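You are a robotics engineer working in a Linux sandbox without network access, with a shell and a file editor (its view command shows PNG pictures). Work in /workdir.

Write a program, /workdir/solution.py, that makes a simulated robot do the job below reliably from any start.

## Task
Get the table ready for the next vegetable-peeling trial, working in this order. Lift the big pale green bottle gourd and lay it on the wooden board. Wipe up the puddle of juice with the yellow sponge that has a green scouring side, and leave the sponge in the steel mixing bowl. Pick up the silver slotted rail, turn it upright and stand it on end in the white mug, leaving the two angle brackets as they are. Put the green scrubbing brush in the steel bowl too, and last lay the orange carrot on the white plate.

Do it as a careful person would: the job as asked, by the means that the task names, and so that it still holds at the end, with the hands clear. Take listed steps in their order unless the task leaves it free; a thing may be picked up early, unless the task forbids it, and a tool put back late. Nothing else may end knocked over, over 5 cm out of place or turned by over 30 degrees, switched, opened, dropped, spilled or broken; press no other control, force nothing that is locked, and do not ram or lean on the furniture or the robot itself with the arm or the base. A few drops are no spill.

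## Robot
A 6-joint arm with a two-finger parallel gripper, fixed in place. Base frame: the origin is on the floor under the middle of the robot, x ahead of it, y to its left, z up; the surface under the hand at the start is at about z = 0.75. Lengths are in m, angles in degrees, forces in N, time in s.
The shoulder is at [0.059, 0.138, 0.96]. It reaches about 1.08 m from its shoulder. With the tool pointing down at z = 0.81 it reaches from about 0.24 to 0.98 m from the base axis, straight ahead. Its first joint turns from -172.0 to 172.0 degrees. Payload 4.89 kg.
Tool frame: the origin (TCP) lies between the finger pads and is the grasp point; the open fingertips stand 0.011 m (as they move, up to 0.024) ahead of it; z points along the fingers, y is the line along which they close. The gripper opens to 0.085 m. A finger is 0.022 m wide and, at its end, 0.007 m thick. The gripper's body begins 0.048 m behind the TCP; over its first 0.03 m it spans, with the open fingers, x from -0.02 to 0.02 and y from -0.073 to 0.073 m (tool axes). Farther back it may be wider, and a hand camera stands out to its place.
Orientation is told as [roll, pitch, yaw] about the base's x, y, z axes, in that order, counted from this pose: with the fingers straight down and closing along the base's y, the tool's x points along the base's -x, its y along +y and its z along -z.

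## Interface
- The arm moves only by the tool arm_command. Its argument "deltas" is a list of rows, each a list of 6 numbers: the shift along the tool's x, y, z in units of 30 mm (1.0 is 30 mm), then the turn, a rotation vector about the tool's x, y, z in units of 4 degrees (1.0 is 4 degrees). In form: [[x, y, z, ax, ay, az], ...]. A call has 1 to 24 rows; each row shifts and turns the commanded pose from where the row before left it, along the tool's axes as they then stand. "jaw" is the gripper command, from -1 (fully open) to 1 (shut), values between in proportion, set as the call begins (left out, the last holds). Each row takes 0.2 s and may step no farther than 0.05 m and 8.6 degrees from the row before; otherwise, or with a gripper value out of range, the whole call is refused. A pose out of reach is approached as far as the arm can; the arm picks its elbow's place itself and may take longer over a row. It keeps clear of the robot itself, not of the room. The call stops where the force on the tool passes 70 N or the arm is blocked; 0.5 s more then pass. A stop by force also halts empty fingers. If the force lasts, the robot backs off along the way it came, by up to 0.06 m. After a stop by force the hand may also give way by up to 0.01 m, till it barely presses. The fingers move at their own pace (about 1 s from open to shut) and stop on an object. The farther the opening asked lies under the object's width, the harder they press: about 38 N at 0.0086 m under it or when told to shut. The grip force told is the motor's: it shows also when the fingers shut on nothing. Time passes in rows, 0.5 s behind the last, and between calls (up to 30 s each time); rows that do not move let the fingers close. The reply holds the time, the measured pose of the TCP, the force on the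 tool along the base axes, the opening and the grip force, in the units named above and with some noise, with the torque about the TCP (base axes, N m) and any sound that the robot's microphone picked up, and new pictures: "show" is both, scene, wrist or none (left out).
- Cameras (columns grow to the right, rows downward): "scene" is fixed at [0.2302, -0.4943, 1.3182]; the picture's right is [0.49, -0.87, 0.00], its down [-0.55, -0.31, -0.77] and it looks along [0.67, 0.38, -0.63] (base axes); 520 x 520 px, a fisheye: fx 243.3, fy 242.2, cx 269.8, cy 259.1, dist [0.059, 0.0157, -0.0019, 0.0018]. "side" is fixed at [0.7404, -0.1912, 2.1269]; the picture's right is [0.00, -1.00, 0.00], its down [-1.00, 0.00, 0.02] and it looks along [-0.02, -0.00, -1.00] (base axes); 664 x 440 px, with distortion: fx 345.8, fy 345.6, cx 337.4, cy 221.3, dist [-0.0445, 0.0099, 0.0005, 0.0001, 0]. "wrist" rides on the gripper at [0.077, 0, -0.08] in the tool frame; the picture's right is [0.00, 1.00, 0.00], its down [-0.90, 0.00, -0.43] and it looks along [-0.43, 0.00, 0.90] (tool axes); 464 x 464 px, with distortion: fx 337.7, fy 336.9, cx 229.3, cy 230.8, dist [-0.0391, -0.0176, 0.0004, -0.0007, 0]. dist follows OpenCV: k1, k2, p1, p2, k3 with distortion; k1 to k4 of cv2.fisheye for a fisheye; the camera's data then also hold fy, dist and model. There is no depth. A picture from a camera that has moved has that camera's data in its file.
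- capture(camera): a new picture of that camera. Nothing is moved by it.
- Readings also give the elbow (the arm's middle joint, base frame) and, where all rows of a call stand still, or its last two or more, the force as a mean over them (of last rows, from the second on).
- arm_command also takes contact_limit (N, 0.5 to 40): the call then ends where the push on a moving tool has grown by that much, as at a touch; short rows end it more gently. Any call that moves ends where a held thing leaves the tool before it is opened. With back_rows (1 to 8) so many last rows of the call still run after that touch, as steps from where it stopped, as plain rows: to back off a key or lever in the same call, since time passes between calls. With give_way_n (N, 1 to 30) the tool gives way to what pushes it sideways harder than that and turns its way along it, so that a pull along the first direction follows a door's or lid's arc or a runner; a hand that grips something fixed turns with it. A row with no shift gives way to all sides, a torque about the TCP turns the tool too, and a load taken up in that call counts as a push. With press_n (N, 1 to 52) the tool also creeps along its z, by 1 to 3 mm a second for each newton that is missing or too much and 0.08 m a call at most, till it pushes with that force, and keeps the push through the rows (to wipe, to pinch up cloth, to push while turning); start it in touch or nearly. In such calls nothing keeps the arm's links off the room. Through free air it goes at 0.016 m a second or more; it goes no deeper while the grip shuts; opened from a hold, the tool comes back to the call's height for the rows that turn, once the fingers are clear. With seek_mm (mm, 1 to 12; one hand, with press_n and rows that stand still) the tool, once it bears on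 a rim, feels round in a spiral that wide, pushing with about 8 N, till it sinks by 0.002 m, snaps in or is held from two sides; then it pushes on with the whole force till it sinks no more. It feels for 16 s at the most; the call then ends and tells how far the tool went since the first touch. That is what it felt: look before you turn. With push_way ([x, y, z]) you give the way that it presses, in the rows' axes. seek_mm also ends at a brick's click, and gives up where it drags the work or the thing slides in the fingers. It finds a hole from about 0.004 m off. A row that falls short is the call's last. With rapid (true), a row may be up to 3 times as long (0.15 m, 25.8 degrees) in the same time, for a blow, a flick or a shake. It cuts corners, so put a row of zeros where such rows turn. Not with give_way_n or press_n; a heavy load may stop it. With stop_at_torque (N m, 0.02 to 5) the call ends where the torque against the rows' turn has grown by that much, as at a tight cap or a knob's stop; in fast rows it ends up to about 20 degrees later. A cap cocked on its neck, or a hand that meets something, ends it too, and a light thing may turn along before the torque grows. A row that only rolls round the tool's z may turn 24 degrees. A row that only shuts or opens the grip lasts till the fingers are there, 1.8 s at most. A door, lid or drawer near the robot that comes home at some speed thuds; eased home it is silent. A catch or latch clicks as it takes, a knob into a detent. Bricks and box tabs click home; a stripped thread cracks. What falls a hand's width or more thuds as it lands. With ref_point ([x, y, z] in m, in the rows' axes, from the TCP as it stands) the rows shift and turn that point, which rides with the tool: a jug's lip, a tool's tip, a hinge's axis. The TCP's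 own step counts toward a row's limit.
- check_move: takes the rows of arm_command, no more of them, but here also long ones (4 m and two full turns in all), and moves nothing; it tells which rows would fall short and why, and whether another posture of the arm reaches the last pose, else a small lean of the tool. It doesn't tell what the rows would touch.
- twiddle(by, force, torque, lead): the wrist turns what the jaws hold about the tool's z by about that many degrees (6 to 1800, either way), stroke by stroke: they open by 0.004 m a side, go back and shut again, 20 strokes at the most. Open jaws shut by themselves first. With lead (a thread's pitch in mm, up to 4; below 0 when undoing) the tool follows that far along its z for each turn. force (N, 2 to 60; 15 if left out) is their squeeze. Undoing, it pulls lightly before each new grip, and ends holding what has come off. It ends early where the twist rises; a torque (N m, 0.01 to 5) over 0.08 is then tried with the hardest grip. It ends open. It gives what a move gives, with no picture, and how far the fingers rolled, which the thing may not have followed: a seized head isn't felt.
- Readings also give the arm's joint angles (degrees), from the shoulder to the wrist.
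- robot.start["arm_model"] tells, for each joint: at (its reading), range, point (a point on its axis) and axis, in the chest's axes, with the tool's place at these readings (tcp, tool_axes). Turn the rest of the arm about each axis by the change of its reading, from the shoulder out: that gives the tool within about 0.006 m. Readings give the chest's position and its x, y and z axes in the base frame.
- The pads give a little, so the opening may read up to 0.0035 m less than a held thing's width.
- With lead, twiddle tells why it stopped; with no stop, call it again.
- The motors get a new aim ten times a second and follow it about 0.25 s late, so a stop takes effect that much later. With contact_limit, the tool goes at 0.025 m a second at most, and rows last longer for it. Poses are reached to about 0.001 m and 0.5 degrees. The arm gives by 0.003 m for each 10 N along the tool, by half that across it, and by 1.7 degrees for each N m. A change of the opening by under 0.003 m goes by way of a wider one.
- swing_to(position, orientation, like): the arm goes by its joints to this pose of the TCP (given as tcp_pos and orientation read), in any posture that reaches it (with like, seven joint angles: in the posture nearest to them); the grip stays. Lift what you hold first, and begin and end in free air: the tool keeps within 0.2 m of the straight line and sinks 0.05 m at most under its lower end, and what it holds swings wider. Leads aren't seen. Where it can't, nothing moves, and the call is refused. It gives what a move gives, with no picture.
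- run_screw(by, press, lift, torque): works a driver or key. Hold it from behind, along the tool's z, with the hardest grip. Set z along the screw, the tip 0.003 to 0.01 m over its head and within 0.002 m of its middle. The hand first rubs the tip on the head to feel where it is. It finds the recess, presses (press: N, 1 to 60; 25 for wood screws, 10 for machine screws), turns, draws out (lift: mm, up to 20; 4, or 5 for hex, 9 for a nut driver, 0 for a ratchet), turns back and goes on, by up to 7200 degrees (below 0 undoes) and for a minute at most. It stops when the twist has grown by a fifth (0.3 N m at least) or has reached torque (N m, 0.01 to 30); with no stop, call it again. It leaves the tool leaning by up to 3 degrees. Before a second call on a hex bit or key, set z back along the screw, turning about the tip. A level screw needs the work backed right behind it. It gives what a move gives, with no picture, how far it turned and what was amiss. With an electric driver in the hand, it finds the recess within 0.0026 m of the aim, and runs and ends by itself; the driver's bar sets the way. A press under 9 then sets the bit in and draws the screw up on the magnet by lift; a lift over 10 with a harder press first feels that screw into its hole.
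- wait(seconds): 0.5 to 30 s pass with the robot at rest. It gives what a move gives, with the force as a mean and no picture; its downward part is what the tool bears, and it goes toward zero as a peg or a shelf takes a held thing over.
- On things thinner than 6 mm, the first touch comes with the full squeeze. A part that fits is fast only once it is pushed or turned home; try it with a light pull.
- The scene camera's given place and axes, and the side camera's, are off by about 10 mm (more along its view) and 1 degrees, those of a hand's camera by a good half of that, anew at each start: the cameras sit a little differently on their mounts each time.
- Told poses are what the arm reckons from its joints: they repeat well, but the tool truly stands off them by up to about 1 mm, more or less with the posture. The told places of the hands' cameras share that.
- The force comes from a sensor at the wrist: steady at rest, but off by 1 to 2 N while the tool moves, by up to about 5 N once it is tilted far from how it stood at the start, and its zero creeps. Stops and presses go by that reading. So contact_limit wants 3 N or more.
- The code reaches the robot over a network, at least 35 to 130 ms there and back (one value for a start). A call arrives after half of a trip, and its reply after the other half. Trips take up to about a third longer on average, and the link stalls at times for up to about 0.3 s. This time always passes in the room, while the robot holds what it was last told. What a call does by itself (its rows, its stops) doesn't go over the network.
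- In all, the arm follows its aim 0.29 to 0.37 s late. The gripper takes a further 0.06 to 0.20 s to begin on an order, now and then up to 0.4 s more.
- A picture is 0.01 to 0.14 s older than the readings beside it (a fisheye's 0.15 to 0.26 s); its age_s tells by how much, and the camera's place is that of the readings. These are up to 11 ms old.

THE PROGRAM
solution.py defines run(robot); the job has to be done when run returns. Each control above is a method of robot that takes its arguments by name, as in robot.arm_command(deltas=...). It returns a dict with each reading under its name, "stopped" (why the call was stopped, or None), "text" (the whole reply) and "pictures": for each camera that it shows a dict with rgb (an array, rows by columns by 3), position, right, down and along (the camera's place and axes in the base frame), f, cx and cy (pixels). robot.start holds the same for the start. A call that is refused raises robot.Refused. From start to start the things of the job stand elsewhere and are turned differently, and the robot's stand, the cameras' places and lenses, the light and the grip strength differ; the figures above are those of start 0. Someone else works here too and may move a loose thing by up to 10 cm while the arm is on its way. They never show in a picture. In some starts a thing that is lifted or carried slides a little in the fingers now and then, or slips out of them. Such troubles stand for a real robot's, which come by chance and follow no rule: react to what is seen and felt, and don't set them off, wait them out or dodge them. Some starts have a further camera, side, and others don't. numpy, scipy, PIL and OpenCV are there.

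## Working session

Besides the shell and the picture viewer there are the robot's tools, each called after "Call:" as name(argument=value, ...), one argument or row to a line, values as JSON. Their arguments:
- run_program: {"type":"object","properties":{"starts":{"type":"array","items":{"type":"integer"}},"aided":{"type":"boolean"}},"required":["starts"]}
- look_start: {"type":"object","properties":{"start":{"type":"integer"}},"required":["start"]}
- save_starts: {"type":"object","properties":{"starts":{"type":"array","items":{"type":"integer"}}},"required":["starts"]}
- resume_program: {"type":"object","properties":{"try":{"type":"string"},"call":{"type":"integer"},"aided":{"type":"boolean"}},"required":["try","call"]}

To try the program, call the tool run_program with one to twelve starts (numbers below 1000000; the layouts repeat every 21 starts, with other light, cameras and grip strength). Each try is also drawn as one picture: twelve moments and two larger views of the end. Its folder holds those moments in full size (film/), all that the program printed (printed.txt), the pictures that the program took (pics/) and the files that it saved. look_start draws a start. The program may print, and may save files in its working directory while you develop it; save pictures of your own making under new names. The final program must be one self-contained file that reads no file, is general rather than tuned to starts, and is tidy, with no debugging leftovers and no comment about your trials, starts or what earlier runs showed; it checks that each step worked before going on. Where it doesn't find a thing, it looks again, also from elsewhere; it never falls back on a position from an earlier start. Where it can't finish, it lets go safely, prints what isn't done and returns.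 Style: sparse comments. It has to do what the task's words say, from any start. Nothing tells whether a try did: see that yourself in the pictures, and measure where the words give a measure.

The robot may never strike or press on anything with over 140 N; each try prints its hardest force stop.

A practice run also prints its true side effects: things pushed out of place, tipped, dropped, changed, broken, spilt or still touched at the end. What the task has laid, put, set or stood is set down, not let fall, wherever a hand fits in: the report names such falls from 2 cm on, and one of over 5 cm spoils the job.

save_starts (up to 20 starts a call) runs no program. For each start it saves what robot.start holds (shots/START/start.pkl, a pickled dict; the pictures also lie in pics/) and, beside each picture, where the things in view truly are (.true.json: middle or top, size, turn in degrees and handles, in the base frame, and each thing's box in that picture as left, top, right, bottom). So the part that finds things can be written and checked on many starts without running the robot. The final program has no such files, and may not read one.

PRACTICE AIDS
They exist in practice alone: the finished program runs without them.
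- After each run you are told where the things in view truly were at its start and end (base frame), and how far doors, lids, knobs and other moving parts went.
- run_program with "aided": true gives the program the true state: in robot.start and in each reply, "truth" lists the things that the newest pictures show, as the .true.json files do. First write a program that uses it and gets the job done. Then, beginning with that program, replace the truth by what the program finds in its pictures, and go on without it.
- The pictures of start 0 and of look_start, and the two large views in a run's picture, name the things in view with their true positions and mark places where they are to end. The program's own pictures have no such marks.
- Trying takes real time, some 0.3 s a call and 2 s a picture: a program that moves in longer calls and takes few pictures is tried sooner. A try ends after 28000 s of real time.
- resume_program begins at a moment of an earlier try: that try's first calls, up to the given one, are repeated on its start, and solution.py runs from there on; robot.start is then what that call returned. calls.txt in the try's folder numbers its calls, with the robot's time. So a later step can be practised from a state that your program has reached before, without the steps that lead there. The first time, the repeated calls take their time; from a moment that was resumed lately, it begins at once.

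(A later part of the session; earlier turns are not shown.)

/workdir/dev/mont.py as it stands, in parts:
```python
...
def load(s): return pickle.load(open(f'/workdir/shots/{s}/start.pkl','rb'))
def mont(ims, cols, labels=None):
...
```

Call:
run_program(
  starts=[0],
  aided=true,
)

```text
start 0: the program ran to its end; ended at 52 s after 41 calls; force stops 0; side effects: sponge was laid on the spill, not wiped over it; picture: runs/003_start0/film.png
truly, at the start (base frame, m): bottle gourd middle [0.818, 0.052, 0.794], turned -29.0 degrees; board top [0.45, 0.2, 0.772], turned -90.0 degrees; sponge middle [0.571, -0.133, 0.766]; steel mixing bowl middle [0.876, -0.531, 0.8], turned -97.0 degrees; slotted rail middle [0.719, -0.228, 0.76], turned -90.0 degrees; mug middle [0.668, -0.5, 0.797], turned -16.0 degrees; vegetable brush middle [0.454, -0.14, 0.782], turned 102.0 degrees; carrot middle [0.833, 0.513, 0.766], turned -143.0 degrees; dinner plate middle [0.4, -0.525, 0.762], turned 136.0 degrees; wooden board middle [0.45, 0.2, 0.761], turned -90.0 degrees
truly, at the end (base frame, m): bottle gourd middle [0.818, 0.052, 0.794], turned -29.0 degrees; board top [0.45, 0.2, 0.772], turned -90.0 degrees; sponge middle [0.571, -0.133, 0.766]; steel mixing bowl middle [0.876, -0.531, 0.8], turned -97.0 degrees; slotted rail middle [0.719, -0.228, 0.76], turned -90.0 degrees; mug middle [0.668, -0.5, 0.797], turned -16.0 degrees; vegetable brush middle [0.454, -0.14, 0.782], turned 102.0 degrees; carrot middle [0.833, 0.513, 0.766], turned -143.0 degrees; dinner plate middle [0.4, -0.525, 0.762], turned 136.0 degrees; courgette middle [0.45, -0.845, 0.776], turned -2.0 degrees; produce tray middle [0.46, -0.885, 0.759], turned 1.0 degrees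; aubergine middle [0.46, -0.925, 0.794], turned 3.0 degrees
force=[-0.2, 0.0, 0.0] moment=[0.0, -0.03, 0.01] width=0.0304 grasp_force=0.0 joint angles=[-69.4, 21.4, 0.0, 93.3, 114.6, 90.1, -69.4] stopped=None
time_s=52.2 tcp_pos=[0.3995, -0.5243, 0.9493] orientation=[0.1, 0.2, 0.0] contact_force=[0.0, 0.1, -0.1] moment=[-0.01, 0.0, 0.01] width=0.0 grasp_force=28.1 joint angles=[-69.4, 21.4, 0.0, 93.3, 114.6, 90.1, -69.4] stopped=None
{'stopped': None, 'text': 'would fall short: row 1 (row 1: joint 3 at its end (1 is at the shoulder); short by 0.516 m and 0.0 degrees; no clear posture reaches the last pose from here)', 'would fall short': 'row 1 (row 1: joint 3 at its end (1 is at the shoulder); short by 0.516 m and 0.0 degrees; no clear posture reaches the last pose from here)', 'truth': [{'name': 'bottle gourd', 'centre': [0.818, 0.052, 0.794], 'size': [0.28, 0.104, 0.098], 'yaw': -29.0, 'tilt': 4, 'foot_top_z': [0.735, 0.853]}, {'name': 'board', 'top': [0.45, 0.2, 0.772], 'size': [0.313, 0.216], 'yaw': -90.0}, {'name': 'sponge', 'centre': [0.571, -0.133, 0.766], 'corners': [[0.624, -0.142, 0.753], [0.6, -0.088, 0.753], [0.518, -0.124, 0.779], [0.542, -0.178, 0.753]], 'top_z': 0.782}, {'name': 'steel mixing bowl', 'centre': [0.876, -0.531, 0.8], 'size': [0.22, 0.217, 0.1], 'yaw': -97.0, 'tilt': 0, 'foot_top_z': [0.75, 0.85]}, {'name': 'slotted rail', 'centre': [0.719, -0.228, 0.76], 'size': [0.02, 0.15, 0.02], 'yaw': -90.0, 'tilt': 0, 'foot_top_z': [0.75, 0.77]}, {'name': 'mug', 'centre': [0.668, -0.5, 0.797], 'size': [0.116, 0.078, 0.095], 'yaw': -16.0, 'tilt': 0, 'foot_top_z': [0.75, 0.845], 'handles': [[0.72, -0.514, 0.805]]}, {'name': 'vegetable brush', 'centre': [0.454, -0.14, 0.782], 'size': [0.124, 0.052, 0.064], 'yaw': 102.0, 'tilt': 0, 'foot_top_z': [0.75, 0.814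], 'handles': [[0.455, -0.147, 0.805]]}, {'name': 'carrot', 'centre': [0.833, 0.513, 0.766], 'size': [0.167, 0.033, 0.032], 'yaw': -143.0, 'tilt': 0, 'foot_top_z': [0.75, 0.782]}, {'name': 'dinner plate', 'centre': [0.4, -0.525, 0.762], 'size': [0.23, 0.226, 0.025], 'yaw': 136.0, 'tilt': 0, 'foot_top_z': [0.75, 0.775]}, {'name': 'courgette', 'centre': [0.45, -0.845, 0.776], 'size': [0.208, 0.046, 0.045], 'yaw': -2.0, 'tilt': 0, 'foot_top_z': [0.754, 0.799]}, {'name': 'produce tray', 'centre': [0.46, -0.885, 0.759], 'size': [0.36, 0.22, 0.018], 'yaw': 1.0, 'tilt': 0, 'foot_top_z': [0.75, 0.768]}, {'name': 'aubergine', 'centre': [0.46, -0.925, 0.794], 'size': [0.211, 0.08, 0.08], 'yaw': 3.0, 'tilt': 0, 'foot_top_z': [0.754, 0.834]}], 'pictures': {}}
```

```bash
cd /workdir; ls runs/003_start0 runs/003_start0/pics runs/003_start0/film; sed -n 2,200p runs/003_start0/printed.txt | cut -c1-330 | grep -v "^{" | head -50; cat > dev/m.py <<'EOF'
import sys,glob; sys.path.insert(0,'/workdir/dev')
from mont import *
cols=int(sys.argv[1]); sc=float(sys.argv[2]); fs=sys.argv[3:]
ims=[np.array(Image.open(f).convert('RGB')) for f in fs]
ims=[cv2.resize(i,None,fx=sc,fy=sc,interpolation=cv2.INTER_AREA if sc<1 else cv2.INTER_CUBIC) for i in ims]
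Image.fromarray(mont(ims,cols,[f.split('/')[-1][:9] for f in fs])).save('/workdir/dev/m.png')
EOF
python3 dev/m.py 4 0.9 $(ls runs/003_start0/pics/*wrist.png | tail -n 16)
```

```text
runs/003_start0:
calls.txt
film
film.png
pics
printed.txt
solution.py

runs/003_start0/film:
00_0s.png
01_5s.png
02_13s.png
03_21s.png
04_27s.png
05_34s.png
06_34s.png
07_40s.png
08_40s.png
09_44s.png
10_49s.png
11_52s.png

runs/003_start0/pics:
000_scene.json
000_scene.png
000_side.json
000_side.png
000_wrist.json
000_wrist.png
002_wrist.json
002_wrist.png
005_wrist.json
005_wrist.png
008_wrist.json
008_wrist.png
012_wrist.json
012_wrist.png
014_wrist.json
014_wrist.png
017_wrist.json
017_wrist.png
019_wrist.json
019_wrist.png
021_wrist.json
021_wrist.png
024_wrist.json
024_wrist.png
026_wrist.json
026_wrist.png
030_wrist.json
030_wrist.png
032_wrist.json
032_wrist.png
035_scene.json
035_scene.png
036_side.json
036_side.png
038_scene.json
038_scene.png
040_wrist.json
040_wrist.png
043_wrist.json
043_wrist.png
045_wrist.json
045_wrist.png
047_wrist.json
047_wrist.png
dict_keys(['stopped', 'text', 'taken', 'truth', 'pictures'])
taken
time_s: 3.3
tcp_pos: [0.7529, -0.2281, 0.9047]
orientation: [-0.1, 25.0, -0.2]
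contact_force: [1.4, 0.8, -0.1]
moment: [-0.14, 0.2, 0.05]
width: 0.0851
grasp_force: 0.0
joint angles: [-25.3, 52.3, 0.0, 46.0, 75.5, 100.4, -23.0]
elbow: [0.367, -0.138, 1.2198]
joints allow a turn about the tool's z of: [190.0, -150.0]
chest position: [0.0, -0.0002, 0.96]
chest axes: [[1.0, -0.0001, 0.0], [0.0001, 1.0, 0.0], [0.0, 0.0, 1.0]]
time_s=10.0 tcp_pos=[0.7197, -0.1393, 0.8795] orientation=[0.1, -25.1, -90.3] contact_force=[-1.9, -1.2, -0.3] moment=[0.15, -0.27, 0.12] width=0.0851 grasp_force=0.1 joint angles=[-14.9, 32.9, 0.0, 93.1, 132.7, 114.2, 74.0] stopped=None
time_s=15.4 tcp_pos=[0.8184, -0.0208, 1.0704] orientation=[1.3, 19.3, -22.3] contact_force=[1.4, 1.1, -0.3] moment=[-0.16, 0.21, 0.08] width=0.0851 grasp_force=0.0 joint angles=[-13.1, 60.2, 0.0, 5.6, 47.0, 85.7, 8.7] stopped=None
time_s=18.1 tcp_pos=[0.8722, 0.1234, 1.043] orientation=[-7.8, -5.4, -81.7] contact_force=[0.1, -0.4, -0.7] moment=[0.04, 0.02, -0.01] width=0.0851 grasp_force=0.0 joint angles=[1.1, 63.8, 0.0, 4.2, 60.9, 96.3, 83.6] stopped=None
time_s=21.2 tcp_pos=[0.6537, 0.0496, 0.8946] orientation=[0.3, 25.0, 0.2] contact_force=[1.1, 0.6, -0.5] moment=[-0.09, 0.18, 0.05] width=0.0851 grasp_force=0.1 joint angles=[-7.1, 33.6, 0.0, 80.1, 88.9, 92.8, -6.6] stopped=None
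time_s=23.3 tcp_pos=[0.5158, -0.1325, 0.905] orientation=[0.1, -10.2, 0.1] contact_force=[-1.1, -0.1, 0.4] moment=[0.0, -0.14, -0.01] width=0.0851 grasp_force=0.0 joint angles=[-35.9, 2.2, 0.0, 128.5, 139.0, 83.9, -35.5] stopped=None
time_s=25.1 tcp_pos=[0.488, -0.1401, 0.9274] orientation=[-0.4, 25.3, -0.2] contact_force=[1.1, 0.9, -0.6] moment=[-0.13, 0.19, 0.05] width=0.0851 grasp_force=0.1 joint angles=[-28.7, 13.2, 0.0, 105.7, 96.6, 102.1, -26.2] stopped=None
time_s=27.4 tcp_pos=[0.3669, -0.1578, 0.9008] orientation=[0.1, -25.3, 12.0] contact_force=[-1.7, 0.0, 0.5] moment=[0.01, -0.2, -0.01] width=0.0851 grasp_force=0.0 joint angles=[-70.5, -24.6, 0.0, 151.0, 129.8, 64.9, -81.8] stopped=None
time_s=30.6 tcp_pos=[0.4359, -0.0533, 0.9012] orientation=[-0.2, -25.1, -78.4] contact_force=[-2.8, -0.8, 0.1] moment=[0.12, -0.39, 0.18] width=0.0851 grasp_force=0.0 joint angles=[-14.3, -4.9, 0.0, 141.1, 147.6, 112.5, 61.8] stopped=None
time_s=36.1 tcp_pos=[0.6727, -0.4808, 1.0001] orientation=[1.0, 20.8, -24.8] contact_force=[1.1, 0.9, 0.0] moment=[-0.14, 0.15, 0.07] width=0.0851 grasp_force=0.1 joint angles=[-46.0, 66.4, 0.0, 4.1, 50.7, 96.4, -19.9] stopped=None
time_s=37.2 tcp_pos=[0.6813, -0.4795, 1.0066] orientation=[0.9, 19.0, -25.4] contact_force=[1.2, 0.9, -0.1] moment=[-0.15, 0.17, 0.06] width=0.0851 grasp_force=0.2 joint angles=[-45.7, 67.4, 0.0, 1.2, 50.4, 95.6, -19.3] stopped=None
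time_s=49.0 tcp_pos=[0.3995, -0.5243, 0.9503] orientation=[0.1, 0.2, 0.0] contact_force=[-0.1, 0.2, -0.2] moment=[-0.01, -0.01, 0.01] width=0.0604 grasp_force=0.0 joint angles=[-69.4, 21.3, 0.0, 93.3, 114.4, 90.1, -69.4] stopped=None
time_s=50.5 tcp_pos=[0.3995, -0.5243, 0.9493] orientation=[0.1, 0.2, 0.0] contact_force=[-0.2, 0.0, 0.0] moment=[0.0, -0.03, 0.01] width=0.0304 grasp_force=0.0 joint angles=[-69.4, 21.4, 0.0, 93.3, 114.6, 90.1, -69.4] stopped=None
time_s=52.2 tcp_pos=[0.3995, -0.5243, 0.9493] orientation=[0.1, 0.2, 0.0] contact_force=[0.0, 0.1, -0.1] moment=[-0.01, 0.0, 0.01] width=0.0 grasp_force=28.1 joint angles=[-69.4, 21.4, 0.0, 93.3, 114.6, 90.1, -69.4] stopped=None
```

View /workdir/dev/m.png

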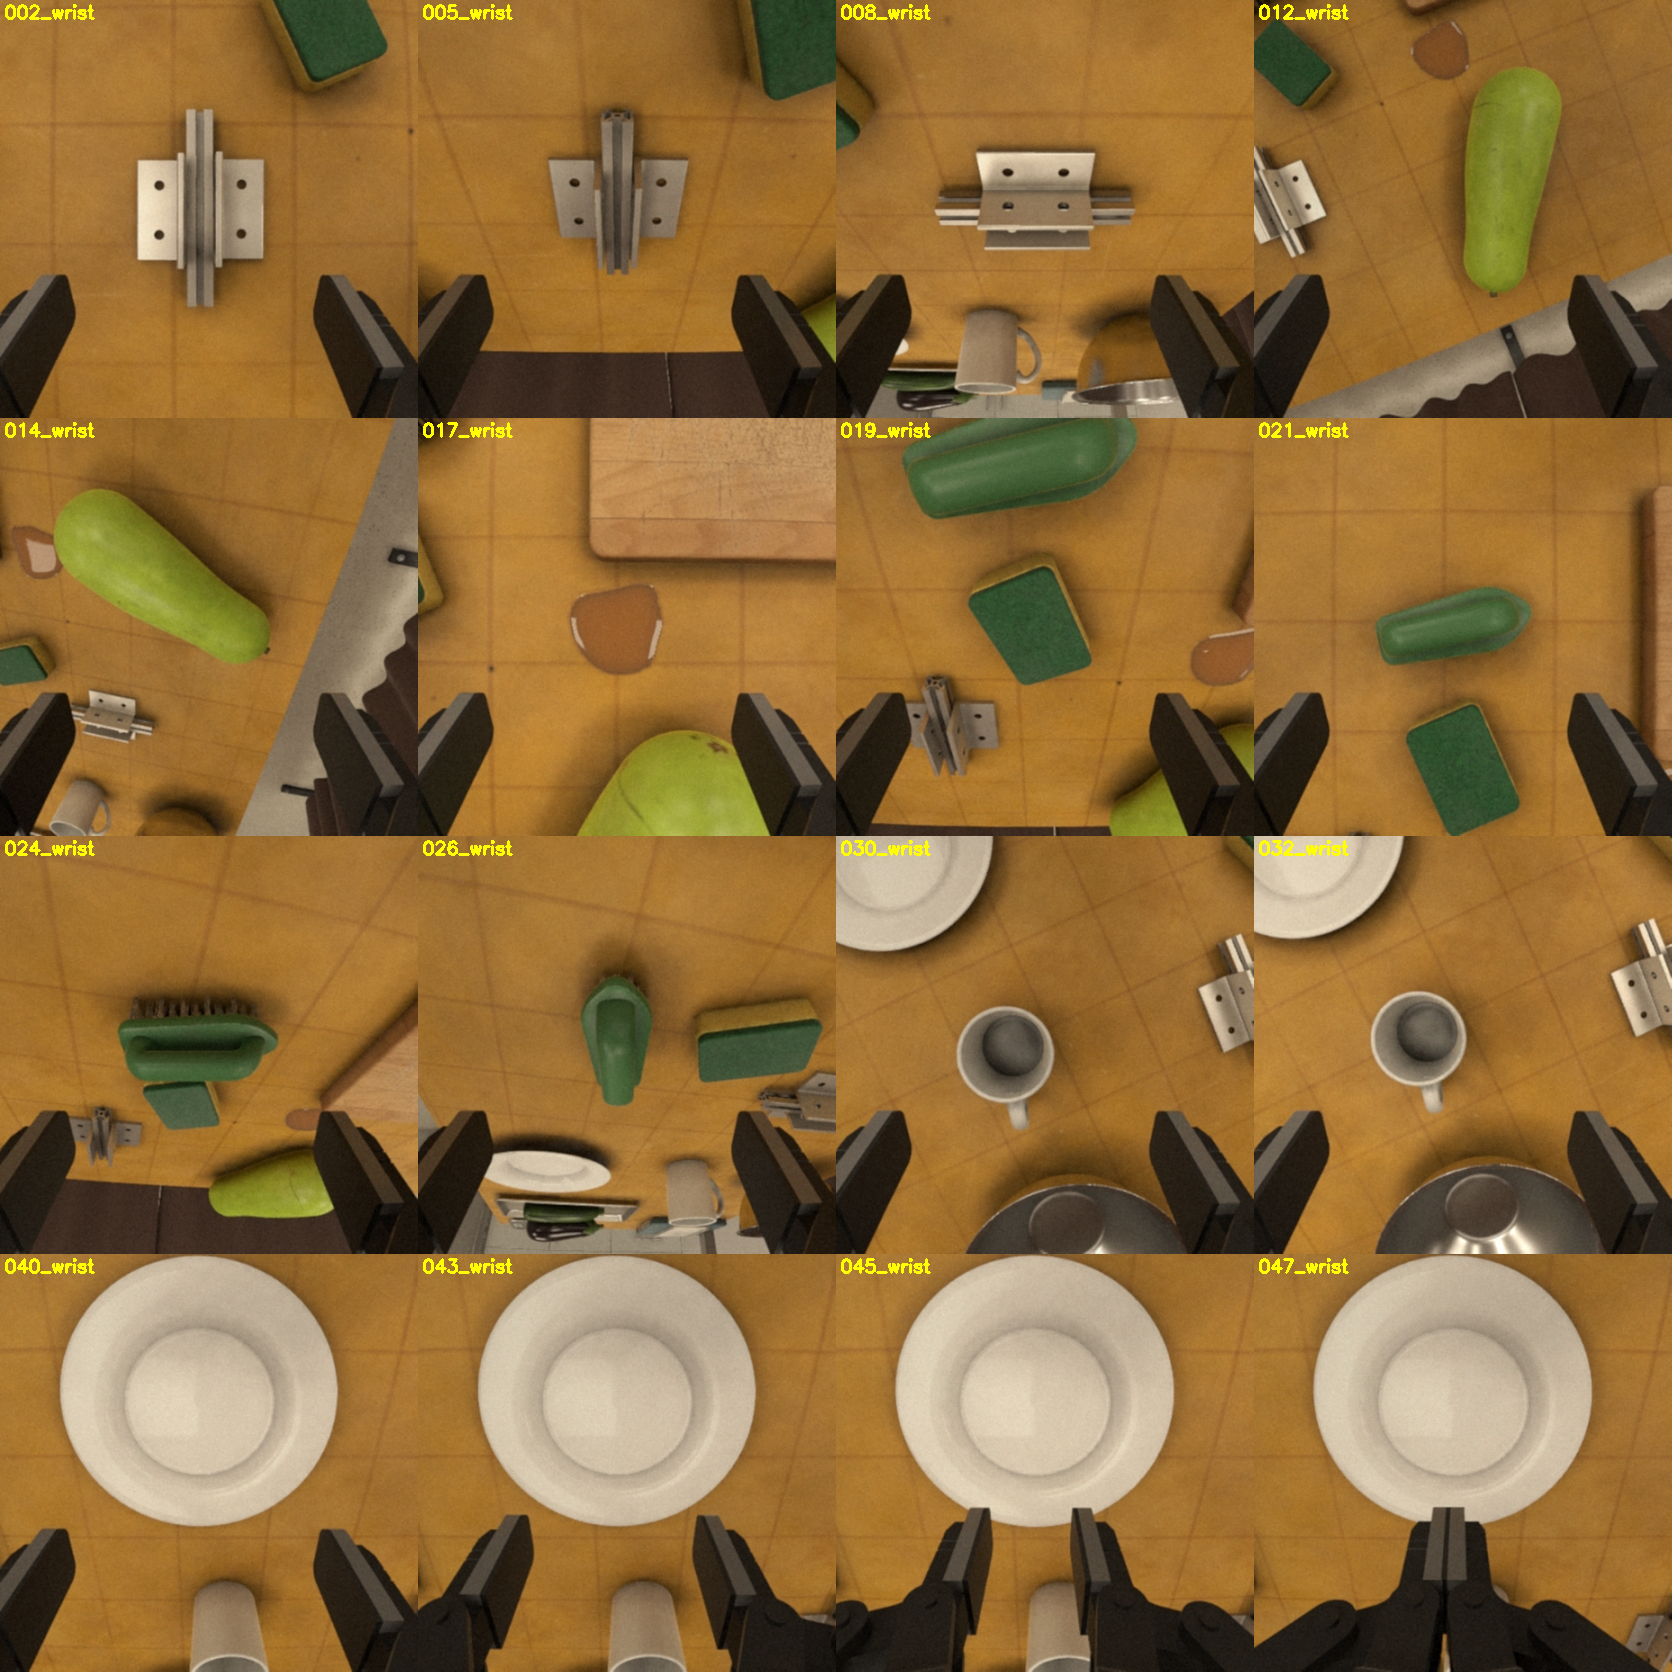

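```bash
cd /workdir; python3 dev/m.py 2 1.5 runs/003_start0/pics/035_scene.png runs/003_start0/pics/038_scene.png; cp dev/m.png dev/m2.png
cat > dev/cam.py <<'EOF'
import json,numpy as np,cv2,glob
from PIL import Image
def loadpic(f):
    p=json.load(open(f.replace('.png','.json'))); p['rgb']=np.array(Image.open(f).convert('RGB'))
    for k in ['position','right','down','along','dist']: p[k]=np.array(p[k],float)
    return p
def proj(p,X):
    R=np.array([p['right'],p['down'],p['along']]); c=(np.asarray(X)-p['position'])@R.T
    x=c[...,0]/c[...,2]; y=c[...,1]/c[...,2]; r2=x*x+y*y; k1,k2,p1,p2,k3=p['dist']
    g=1+k1*r2+k2*r2*r2
    return np.stack([p['f']*(x*g+2*p1*x*y+p2*(r2+2*x*x))+p['cx'],p['fy']*(y*g+p1*(r2+2*y*y)+2*p2*x*y)+p['cy']],-1)
def ortho(p,c,half,z,res=0.0005,yaw=0):
    n=int(2*half/res); a=(np.arange(n)-n/2)*res
    U,V=np.meshgrid(a,a); cs,sn=np.cos(np.radians(yaw)),np.sin(np.radians(yaw))
    X=np.stack([c[0]+U*cs+V*sn,c[1]+U*sn-V*cs,np.full_like(U,z)],-1)
    uv=proj(p,X).astype(np.float32)
    o=cv2.remap(p['rgb'],uv[...,0],uv[...,1],cv2.INTER_CUBIC)
    for k in range(-int(half/0.01),int(half/0.01)+1):
        i=int(n/2+k*0.01/res)
        if 0<=i<n:
            col=(0,255,255) if k%5==0 else (0,0,255)
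            o[i,::6]=col; o[::6,i]=col
    return o
EOF
cat > dev/t2.py <<'EOF'
from cam import *; from mont import mont
d='/workdir/runs/003_start0/pics/'
L=lambda n: loadpic(d+f'{n:03d}_wrist.png')
ims=[ortho(L(12),[0.818,0.052],0.16,0.794,0.0005,-29),ortho(L(2),[0.719,-0.228],0.096,0.77,0.0003),ortho(L(21),[0.454,-0.14],0.096,0.785,0.0003,102),ortho(L(30),[0.668,-0.5],0.096,0.845,0.0003,-16)]
Image.fromarray(mont(ims,2)).save('m.png')
EOF
cd dev; python3 t2.py
```

```text
(no output)
```

View /workdir/dev/m2.png

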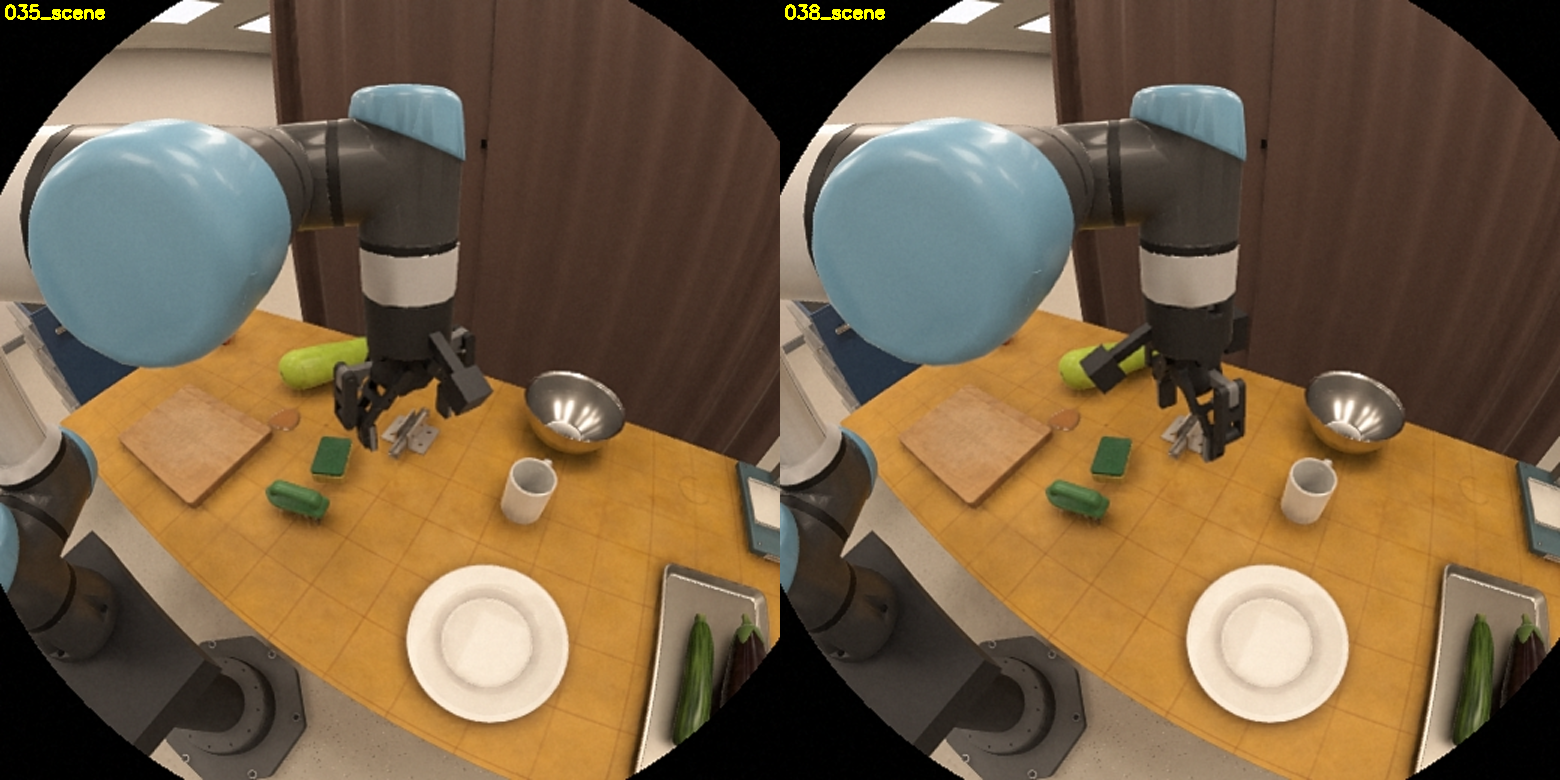

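View /workdir/dev/m.png

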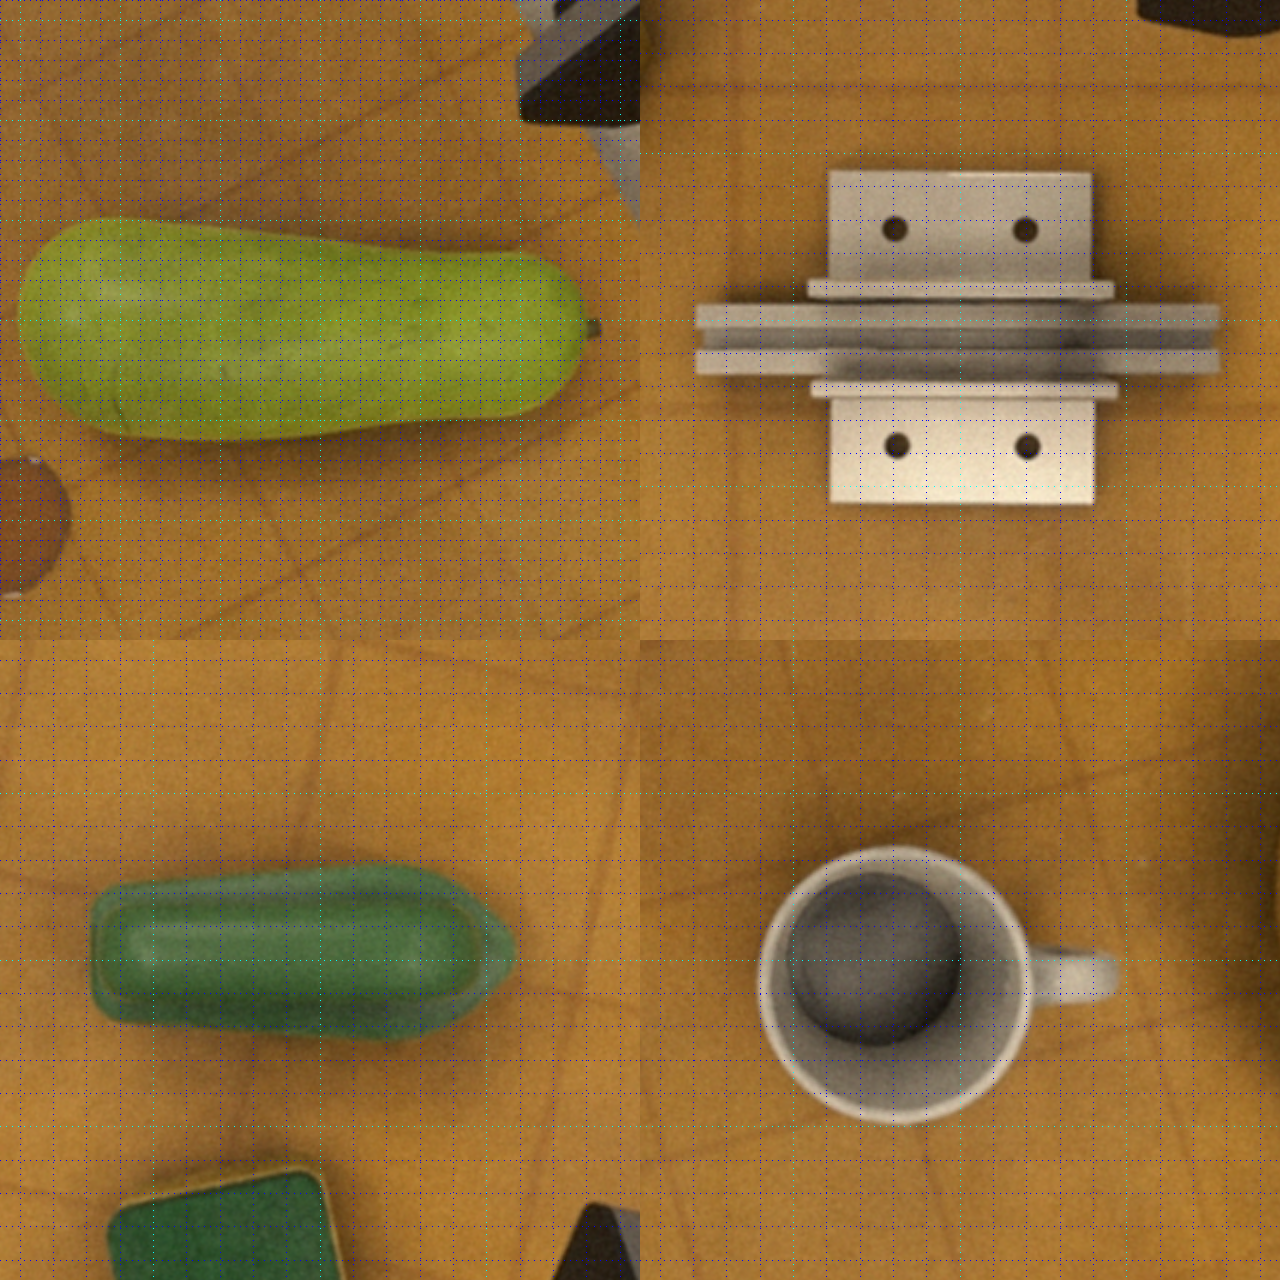

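```bash
cd /workdir; mkdir -p src; cat > src/a_motion.py <<'EOF'
import cv2
import numpy as np
from scipy import ndimage
from scipy.optimize import least_squares
from scipy.spatial.transform import Rotation

TABLE = 0.75
OPEN = 0.085
UP = np.array([0.0, 0.0, 1.0])
TOOL_DOWN = np.diag([-1.0, 1.0, -1.0])
SHOULDER = np.array([0.06, 0.0, 0.96])
UPPER_ARM, FOREARM, WRIST_SIDE, WRIST_AHEAD, HAND = 0.425, 0.392, 0.134, 0.1, 0.242
JOINT_LOW = np.array([-165.0, -85.0, 10.0, -55.0, 14.0, -170.0])
JOINT_HIGH = np.array([165.0, 105.0, 156.0, 265.0, 150.0, 170.0])
LENS = np.array([0.077, 0.0, -0.08])
GAZE = np.array([-0.429, 0.0, 0.903])


class Trouble(Exception):
    pass


# ---------------------------------------------------------------- geometry

def unit(v):
    return np.asarray(v, float) / np.linalg.norm(v)


def heading(degrees):
    return np.array([np.cos(np.radians(degrees)), np.sin(np.radians(degrees)), 0.0])


def bearing(v):
    return float(np.degrees(np.arctan2(v[1], v[0])))


def wrap(degrees, period=360.0):
    return (degrees + period / 2) % period - period / 2


def at_height(p, z):
    return np.array([p[0], p[1], z])


def flat_distance(a, b):
    return float(np.hypot(a[0] - b[0], a[1] - b[1]))


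def turn(axis, degrees):
    return Rotation.from_rotvec(unit(axis) * np.radians(degrees)).as_matrix()


def angle_between(a, b):
    return float(np.degrees(Rotation.from_matrix(a.T @ b).magnitude()))


def tool_axes(yaw, lean=0.0, toward=None):
    """Fingers down with the camera looking along yaw, then leant so that they point toward a bearing."""
    toward = yaw if toward is None else toward
    return turn(heading(toward - 90), lean) @ turn(UP, yaw) @ TOOL_DOWN


def joints_for(p, axes):
    """Elbow-up joint angles for a tool pose, or None where it is not comfortably in reach."""
    centre = p - HAND * axes[:, 2] - SHOULDER
    radius = np.hypot(centre[0], centre[1])
    if radius < WRIST_SIDE + 0.05:
        return None
    pan = bearing(centre) - np.degrees(np.arcsin(WRIST_SIDE / radius))
    out, side = heading(pan), heading(pan + 90)
    bend = np.degrees(np.arccos(np.clip(axes[:, 2] @ side, -1, 1)))
    if not JOINT_LOW[4] < bend < JOINT_HIGH[4]:
        return None
    link = unit(np.cross(axes[:, 2], side))
    x, z = (centre - WRIST_AHEAD * link) @ out, (centre - WRIST_AHEAD * link)[2]
    cosine = (x * x + z * z - UPPER_ARM ** 2 - FOREARM ** 2) / (2 * UPPER_ARM * FOREARM)
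    if abs(cosine) >= 1:
        return None
    elbow = np.arccos(cosine)
    lift = np.arctan2(x, z) - np.arctan2(FOREARM * np.sin(elbow), UPPER_ARM + FOREARM * cosine)
    pitch = lift + elbow + np.arctan2(link[2], link @ out)
    spin = np.arctan2(link @ axes[:, 1], -link @ axes[:, 0])
    q = np.array([pan, np.degrees(lift), np.degrees(elbow), np.degrees(pitch), bend, np.degrees(spin)])
    return q if np.all((q > JOINT_LOW) & (q < JOINT_HIGH)) else None


def arm_frames(q):
    """Tool place and axes for joint angles, with the wrist's three joint centres."""
    lift, elbow, pitch, bend, spin = np.radians(q[1:])
    out, side = heading(q[0]), heading(q[0] + 90)
    first = SHOULDER + UPPER_ARM * (np.sin(lift) * out + np.cos(lift) * UP)
    first = first + FOREARM * (np.sin(lift + elbow) * out + np.cos(lift + elbow) * UP)
    link = np.cos(lift + elbow - pitch) * out - np.sin(lift + elbow - pitch) * UP
    second = first + WRIST_SIDE * side
    third = second + WRIST_AHEAD * link
    z = np.cos(bend) * side + np.sin(bend) * np.cross(side, link)
    x = -np.cos(spin) * link - np.sin(spin) * np.cross(z, link)
    return third + HAND * z, np.column_stack([x, np.cross(z, x), z]), (first, second, third)


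def straight_path(p0, axes0, p1, axes1):
    swing = Rotation.from_matrix(axes0.T @ axes1).as_rotvec()
    return lambda s: (p0 + s * (p1 - p0), axes0 @ Rotation.from_rotvec(s * swing).as_matrix())


def joint_path(q0, q1):
    return lambda s: arm_frames(q0 + s * (q1 - q0))[:2]


# ---------------------------------------------------------------- moving

class Arm:
    def __init__(self, robot):
        self.robot = robot
        self.read(robot.start)

    def read(self, reply):
        self.reply = reply
        self.p = np.array(reply["tcp_pos"], float)
        self.axes = Rotation.from_euler("xyz", reply["orientation"], degrees=True).as_matrix() @ TOOL_DOWN
        self.q = np.delete(np.array(reply["joint angles"], float), 2)
        self.force = np.array(reply["contact_force"], float)
        self.moment = np.array(reply["moment"], float)
        self.width = reply["width"]
        return reply["stopped"]

    def send(self, rows, **options):
        rows = [[float(v) for v in row] for row in rows]
        return self.read(self.robot.arm_command(deltas=rows, **options))

    def rows_through(self, poses):
        rows, (p, axes) = [], poses[0]
        for p_next, axes_next in poses[1:]:
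            swing = Rotation.from_matrix(axes.T @ axes_next).as_rotvec(degrees=True)
            rows.append([*(axes.T @ (p_next - p) / 0.03), *(swing / 4)])
            p, axes = p_next, axes_next
        return rows

    def follow(self, path, speed=0.22, **options):
        """Runs a path of tool poses with gentle starts and stops; returns why it stopped early, if it did."""
        marks = np.linspace(0, 1, 25)
        poses = [path(s) for s in marks]
        cost = [max(np.linalg.norm(b[0] - a[0]), angle_between(a[1], b[1]) * 0.006) + 1e-7
                for a, b in zip(poses, poses[1:])]
        done = np.concatenate([[0], np.cumsum(cost)])
        steps = done[-1] / (0.2 * speed)
        calls = int(np.ceil(steps / 21))
        count = int(np.ceil(steps / calls))
        pace = np.array([0.3, 0.7] + [1.0] * (count - 2) + [0.7, 0.3] if count > 1 else [1.0])
        for call in range(calls):
            share = (call + np.concatenate([[0], np.cumsum(pace)]) / pace.sum()) / calls
            poses = [path(s) for s in np.interp(share * done[-1], done, marks)]
            stopped = self.send(self.rows_through(poses), **options)
            if stopped:
                return stopped
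        return None

    def move(self, p, axes=None, speed=0.15, **options):
        axes = self.axes if axes is None else axes
        return self.follow(straight_path(self.p, self.axes, np.asarray(p, float), axes), speed, **options)

    def swing(self, p, axes, speed=0.22):
        q = joints_for(p, axes)
        if q is None:
            raise Trouble("a pose is out of reach")
        stopped = self.follow(joint_path(self.q, q), speed)
        return stopped or self.settle(p, axes)

    def settle(self, p, axes, within=0.003):
        if np.linalg.norm(p - self.p) > within or angle_between(axes, self.axes) > within * 400:
            return self.move(p, axes)
        return None

    def jaw(self, width):
        self.send([[0] * 6], jaw=float(np.clip(1 - 2 * width / OPEN, -1, 1)))

    def rest(self, seconds=0.5):
        self.read(self.robot.wait(seconds=seconds))
EOF
cat > dev/t3.py <<'EOF'
import sys; sys.path.insert(0,'/workdir/src')
from a_motion import *
D=[([0.7197, -0.1393, 0.8795],[0.1, -25.1, -90.3],[-14.9, 32.9, 93.1, 132.7, 114.2, 74.0]),([0.3669, -0.1578, 0.9008],[0.1, -25.3, 12.0],[-70.5, -24.6, 151.0, 129.8, 64.9, -81.8]),([0.7529, -0.2281, 0.9047],[-0.1, 25.0, -0.2],[-25.3, 52.3, 46.0, 75.5, 100.4, -23.0]),([0.4425, 0.1368, 1.1608],[-0.1, 0.1, 0.0],[0.5, -14.6, 100.0, 85.3, 90.1, 0.5])]
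for p,o,q in D:
    R=Rotation.from_euler('xyz',o,degrees=True).as_matrix()@TOOL_DOWN
    print(joints_for(np.array(p),R).round(1),q); pp,RR,_=arm_frames(np.array(q)); print((pp-p).round(4),angle_between(R,RR))
for az in [-55,-25,5,35]:
    p=SHOULDER*[1,1,0]+0.45*heading(az)+1.25*UP
    print(joints_for(p,tool_axes(az,-8)))
EOF
python3 dev/t3.py
```

```text
[-14.9  32.9  93.1 132.8 114.2  73.9] [-14.9, 32.9, 93.1, 132.7, 114.2, 74.0]
[-0.0003 -0.0001 -0.0006] 0.13191219873509089
[-70.5 -24.6 151.  129.8  64.9 -81.8] [-70.5, -24.6, 151.0, 129.8, 64.9, -81.8]
[ 0.0001 -0.0002  0.0002] 0.03944653883259835
[-25.3  52.3  46.   75.5 100.4 -23. ] [-25.3, 52.3, 46.0, 75.5, 100.4, -23.0]
[0.0004 0.0003 0.0004] 0.05950797434451014
[  0.5 -14.5  99.9  85.3  90.1   0.5] [0.5, -14.6, 100.0, 85.3, 90.1, 0.5]
[-0.0005  0.0001 -0.0003] 0.001234129606895381
[-71.08378493  -1.09716439  73.56212325  64.77427556  92.20969518
 -15.93524234]
[-41.08378493  -1.09716439  73.56212325  64.77427556  92.20969518
 -15.93524234]
[-11.08378493  -1.09716439  73.56212325  64.77427556  92.20969518
 -15.93524234]
[ 18.91621507  -1.09716439  73.56212325  64.77427556  92.20969518
 -15.93524234]
```

```bash
cd /workdir; cp src/a_motion.py solution.py; cat >> solution.py <<'EOF'
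import json
def run(robot):
    A=Arm(robot); log=[]
    def snap():
        r=robot.capture(camera='wrist'); log.append(dict(p=A.p.tolist(),axes=A.axes.tolist(),truth=r['truth']))
    def look(t,d,R):
        A.swing(np.array(t)-R@GAZE*d-R@LENS,R); snap()
    for az in [36,6,-24,-54]:
        A.swing(SHOULDER*[1,1,0]+0.48*heading(az)+1.22*UP,tool_axes(az,-8)); snap()
    t=[0.62,-0.05,0.75]
    look(t,0.38,tool_axes(80,0)); look(t,0.30,tool_axes(0,0)); look(t,0.38,tool_axes(-100,0))
    T={t['name']:t for t in log[-1]['truth']}
    g=np.array(T['bottle gourd']['centre'])
    look(g,0.33,tool_axes(-29,8))
    json.dump(log,open('log.json','w'))
EOF
```

```text
(no output)
```

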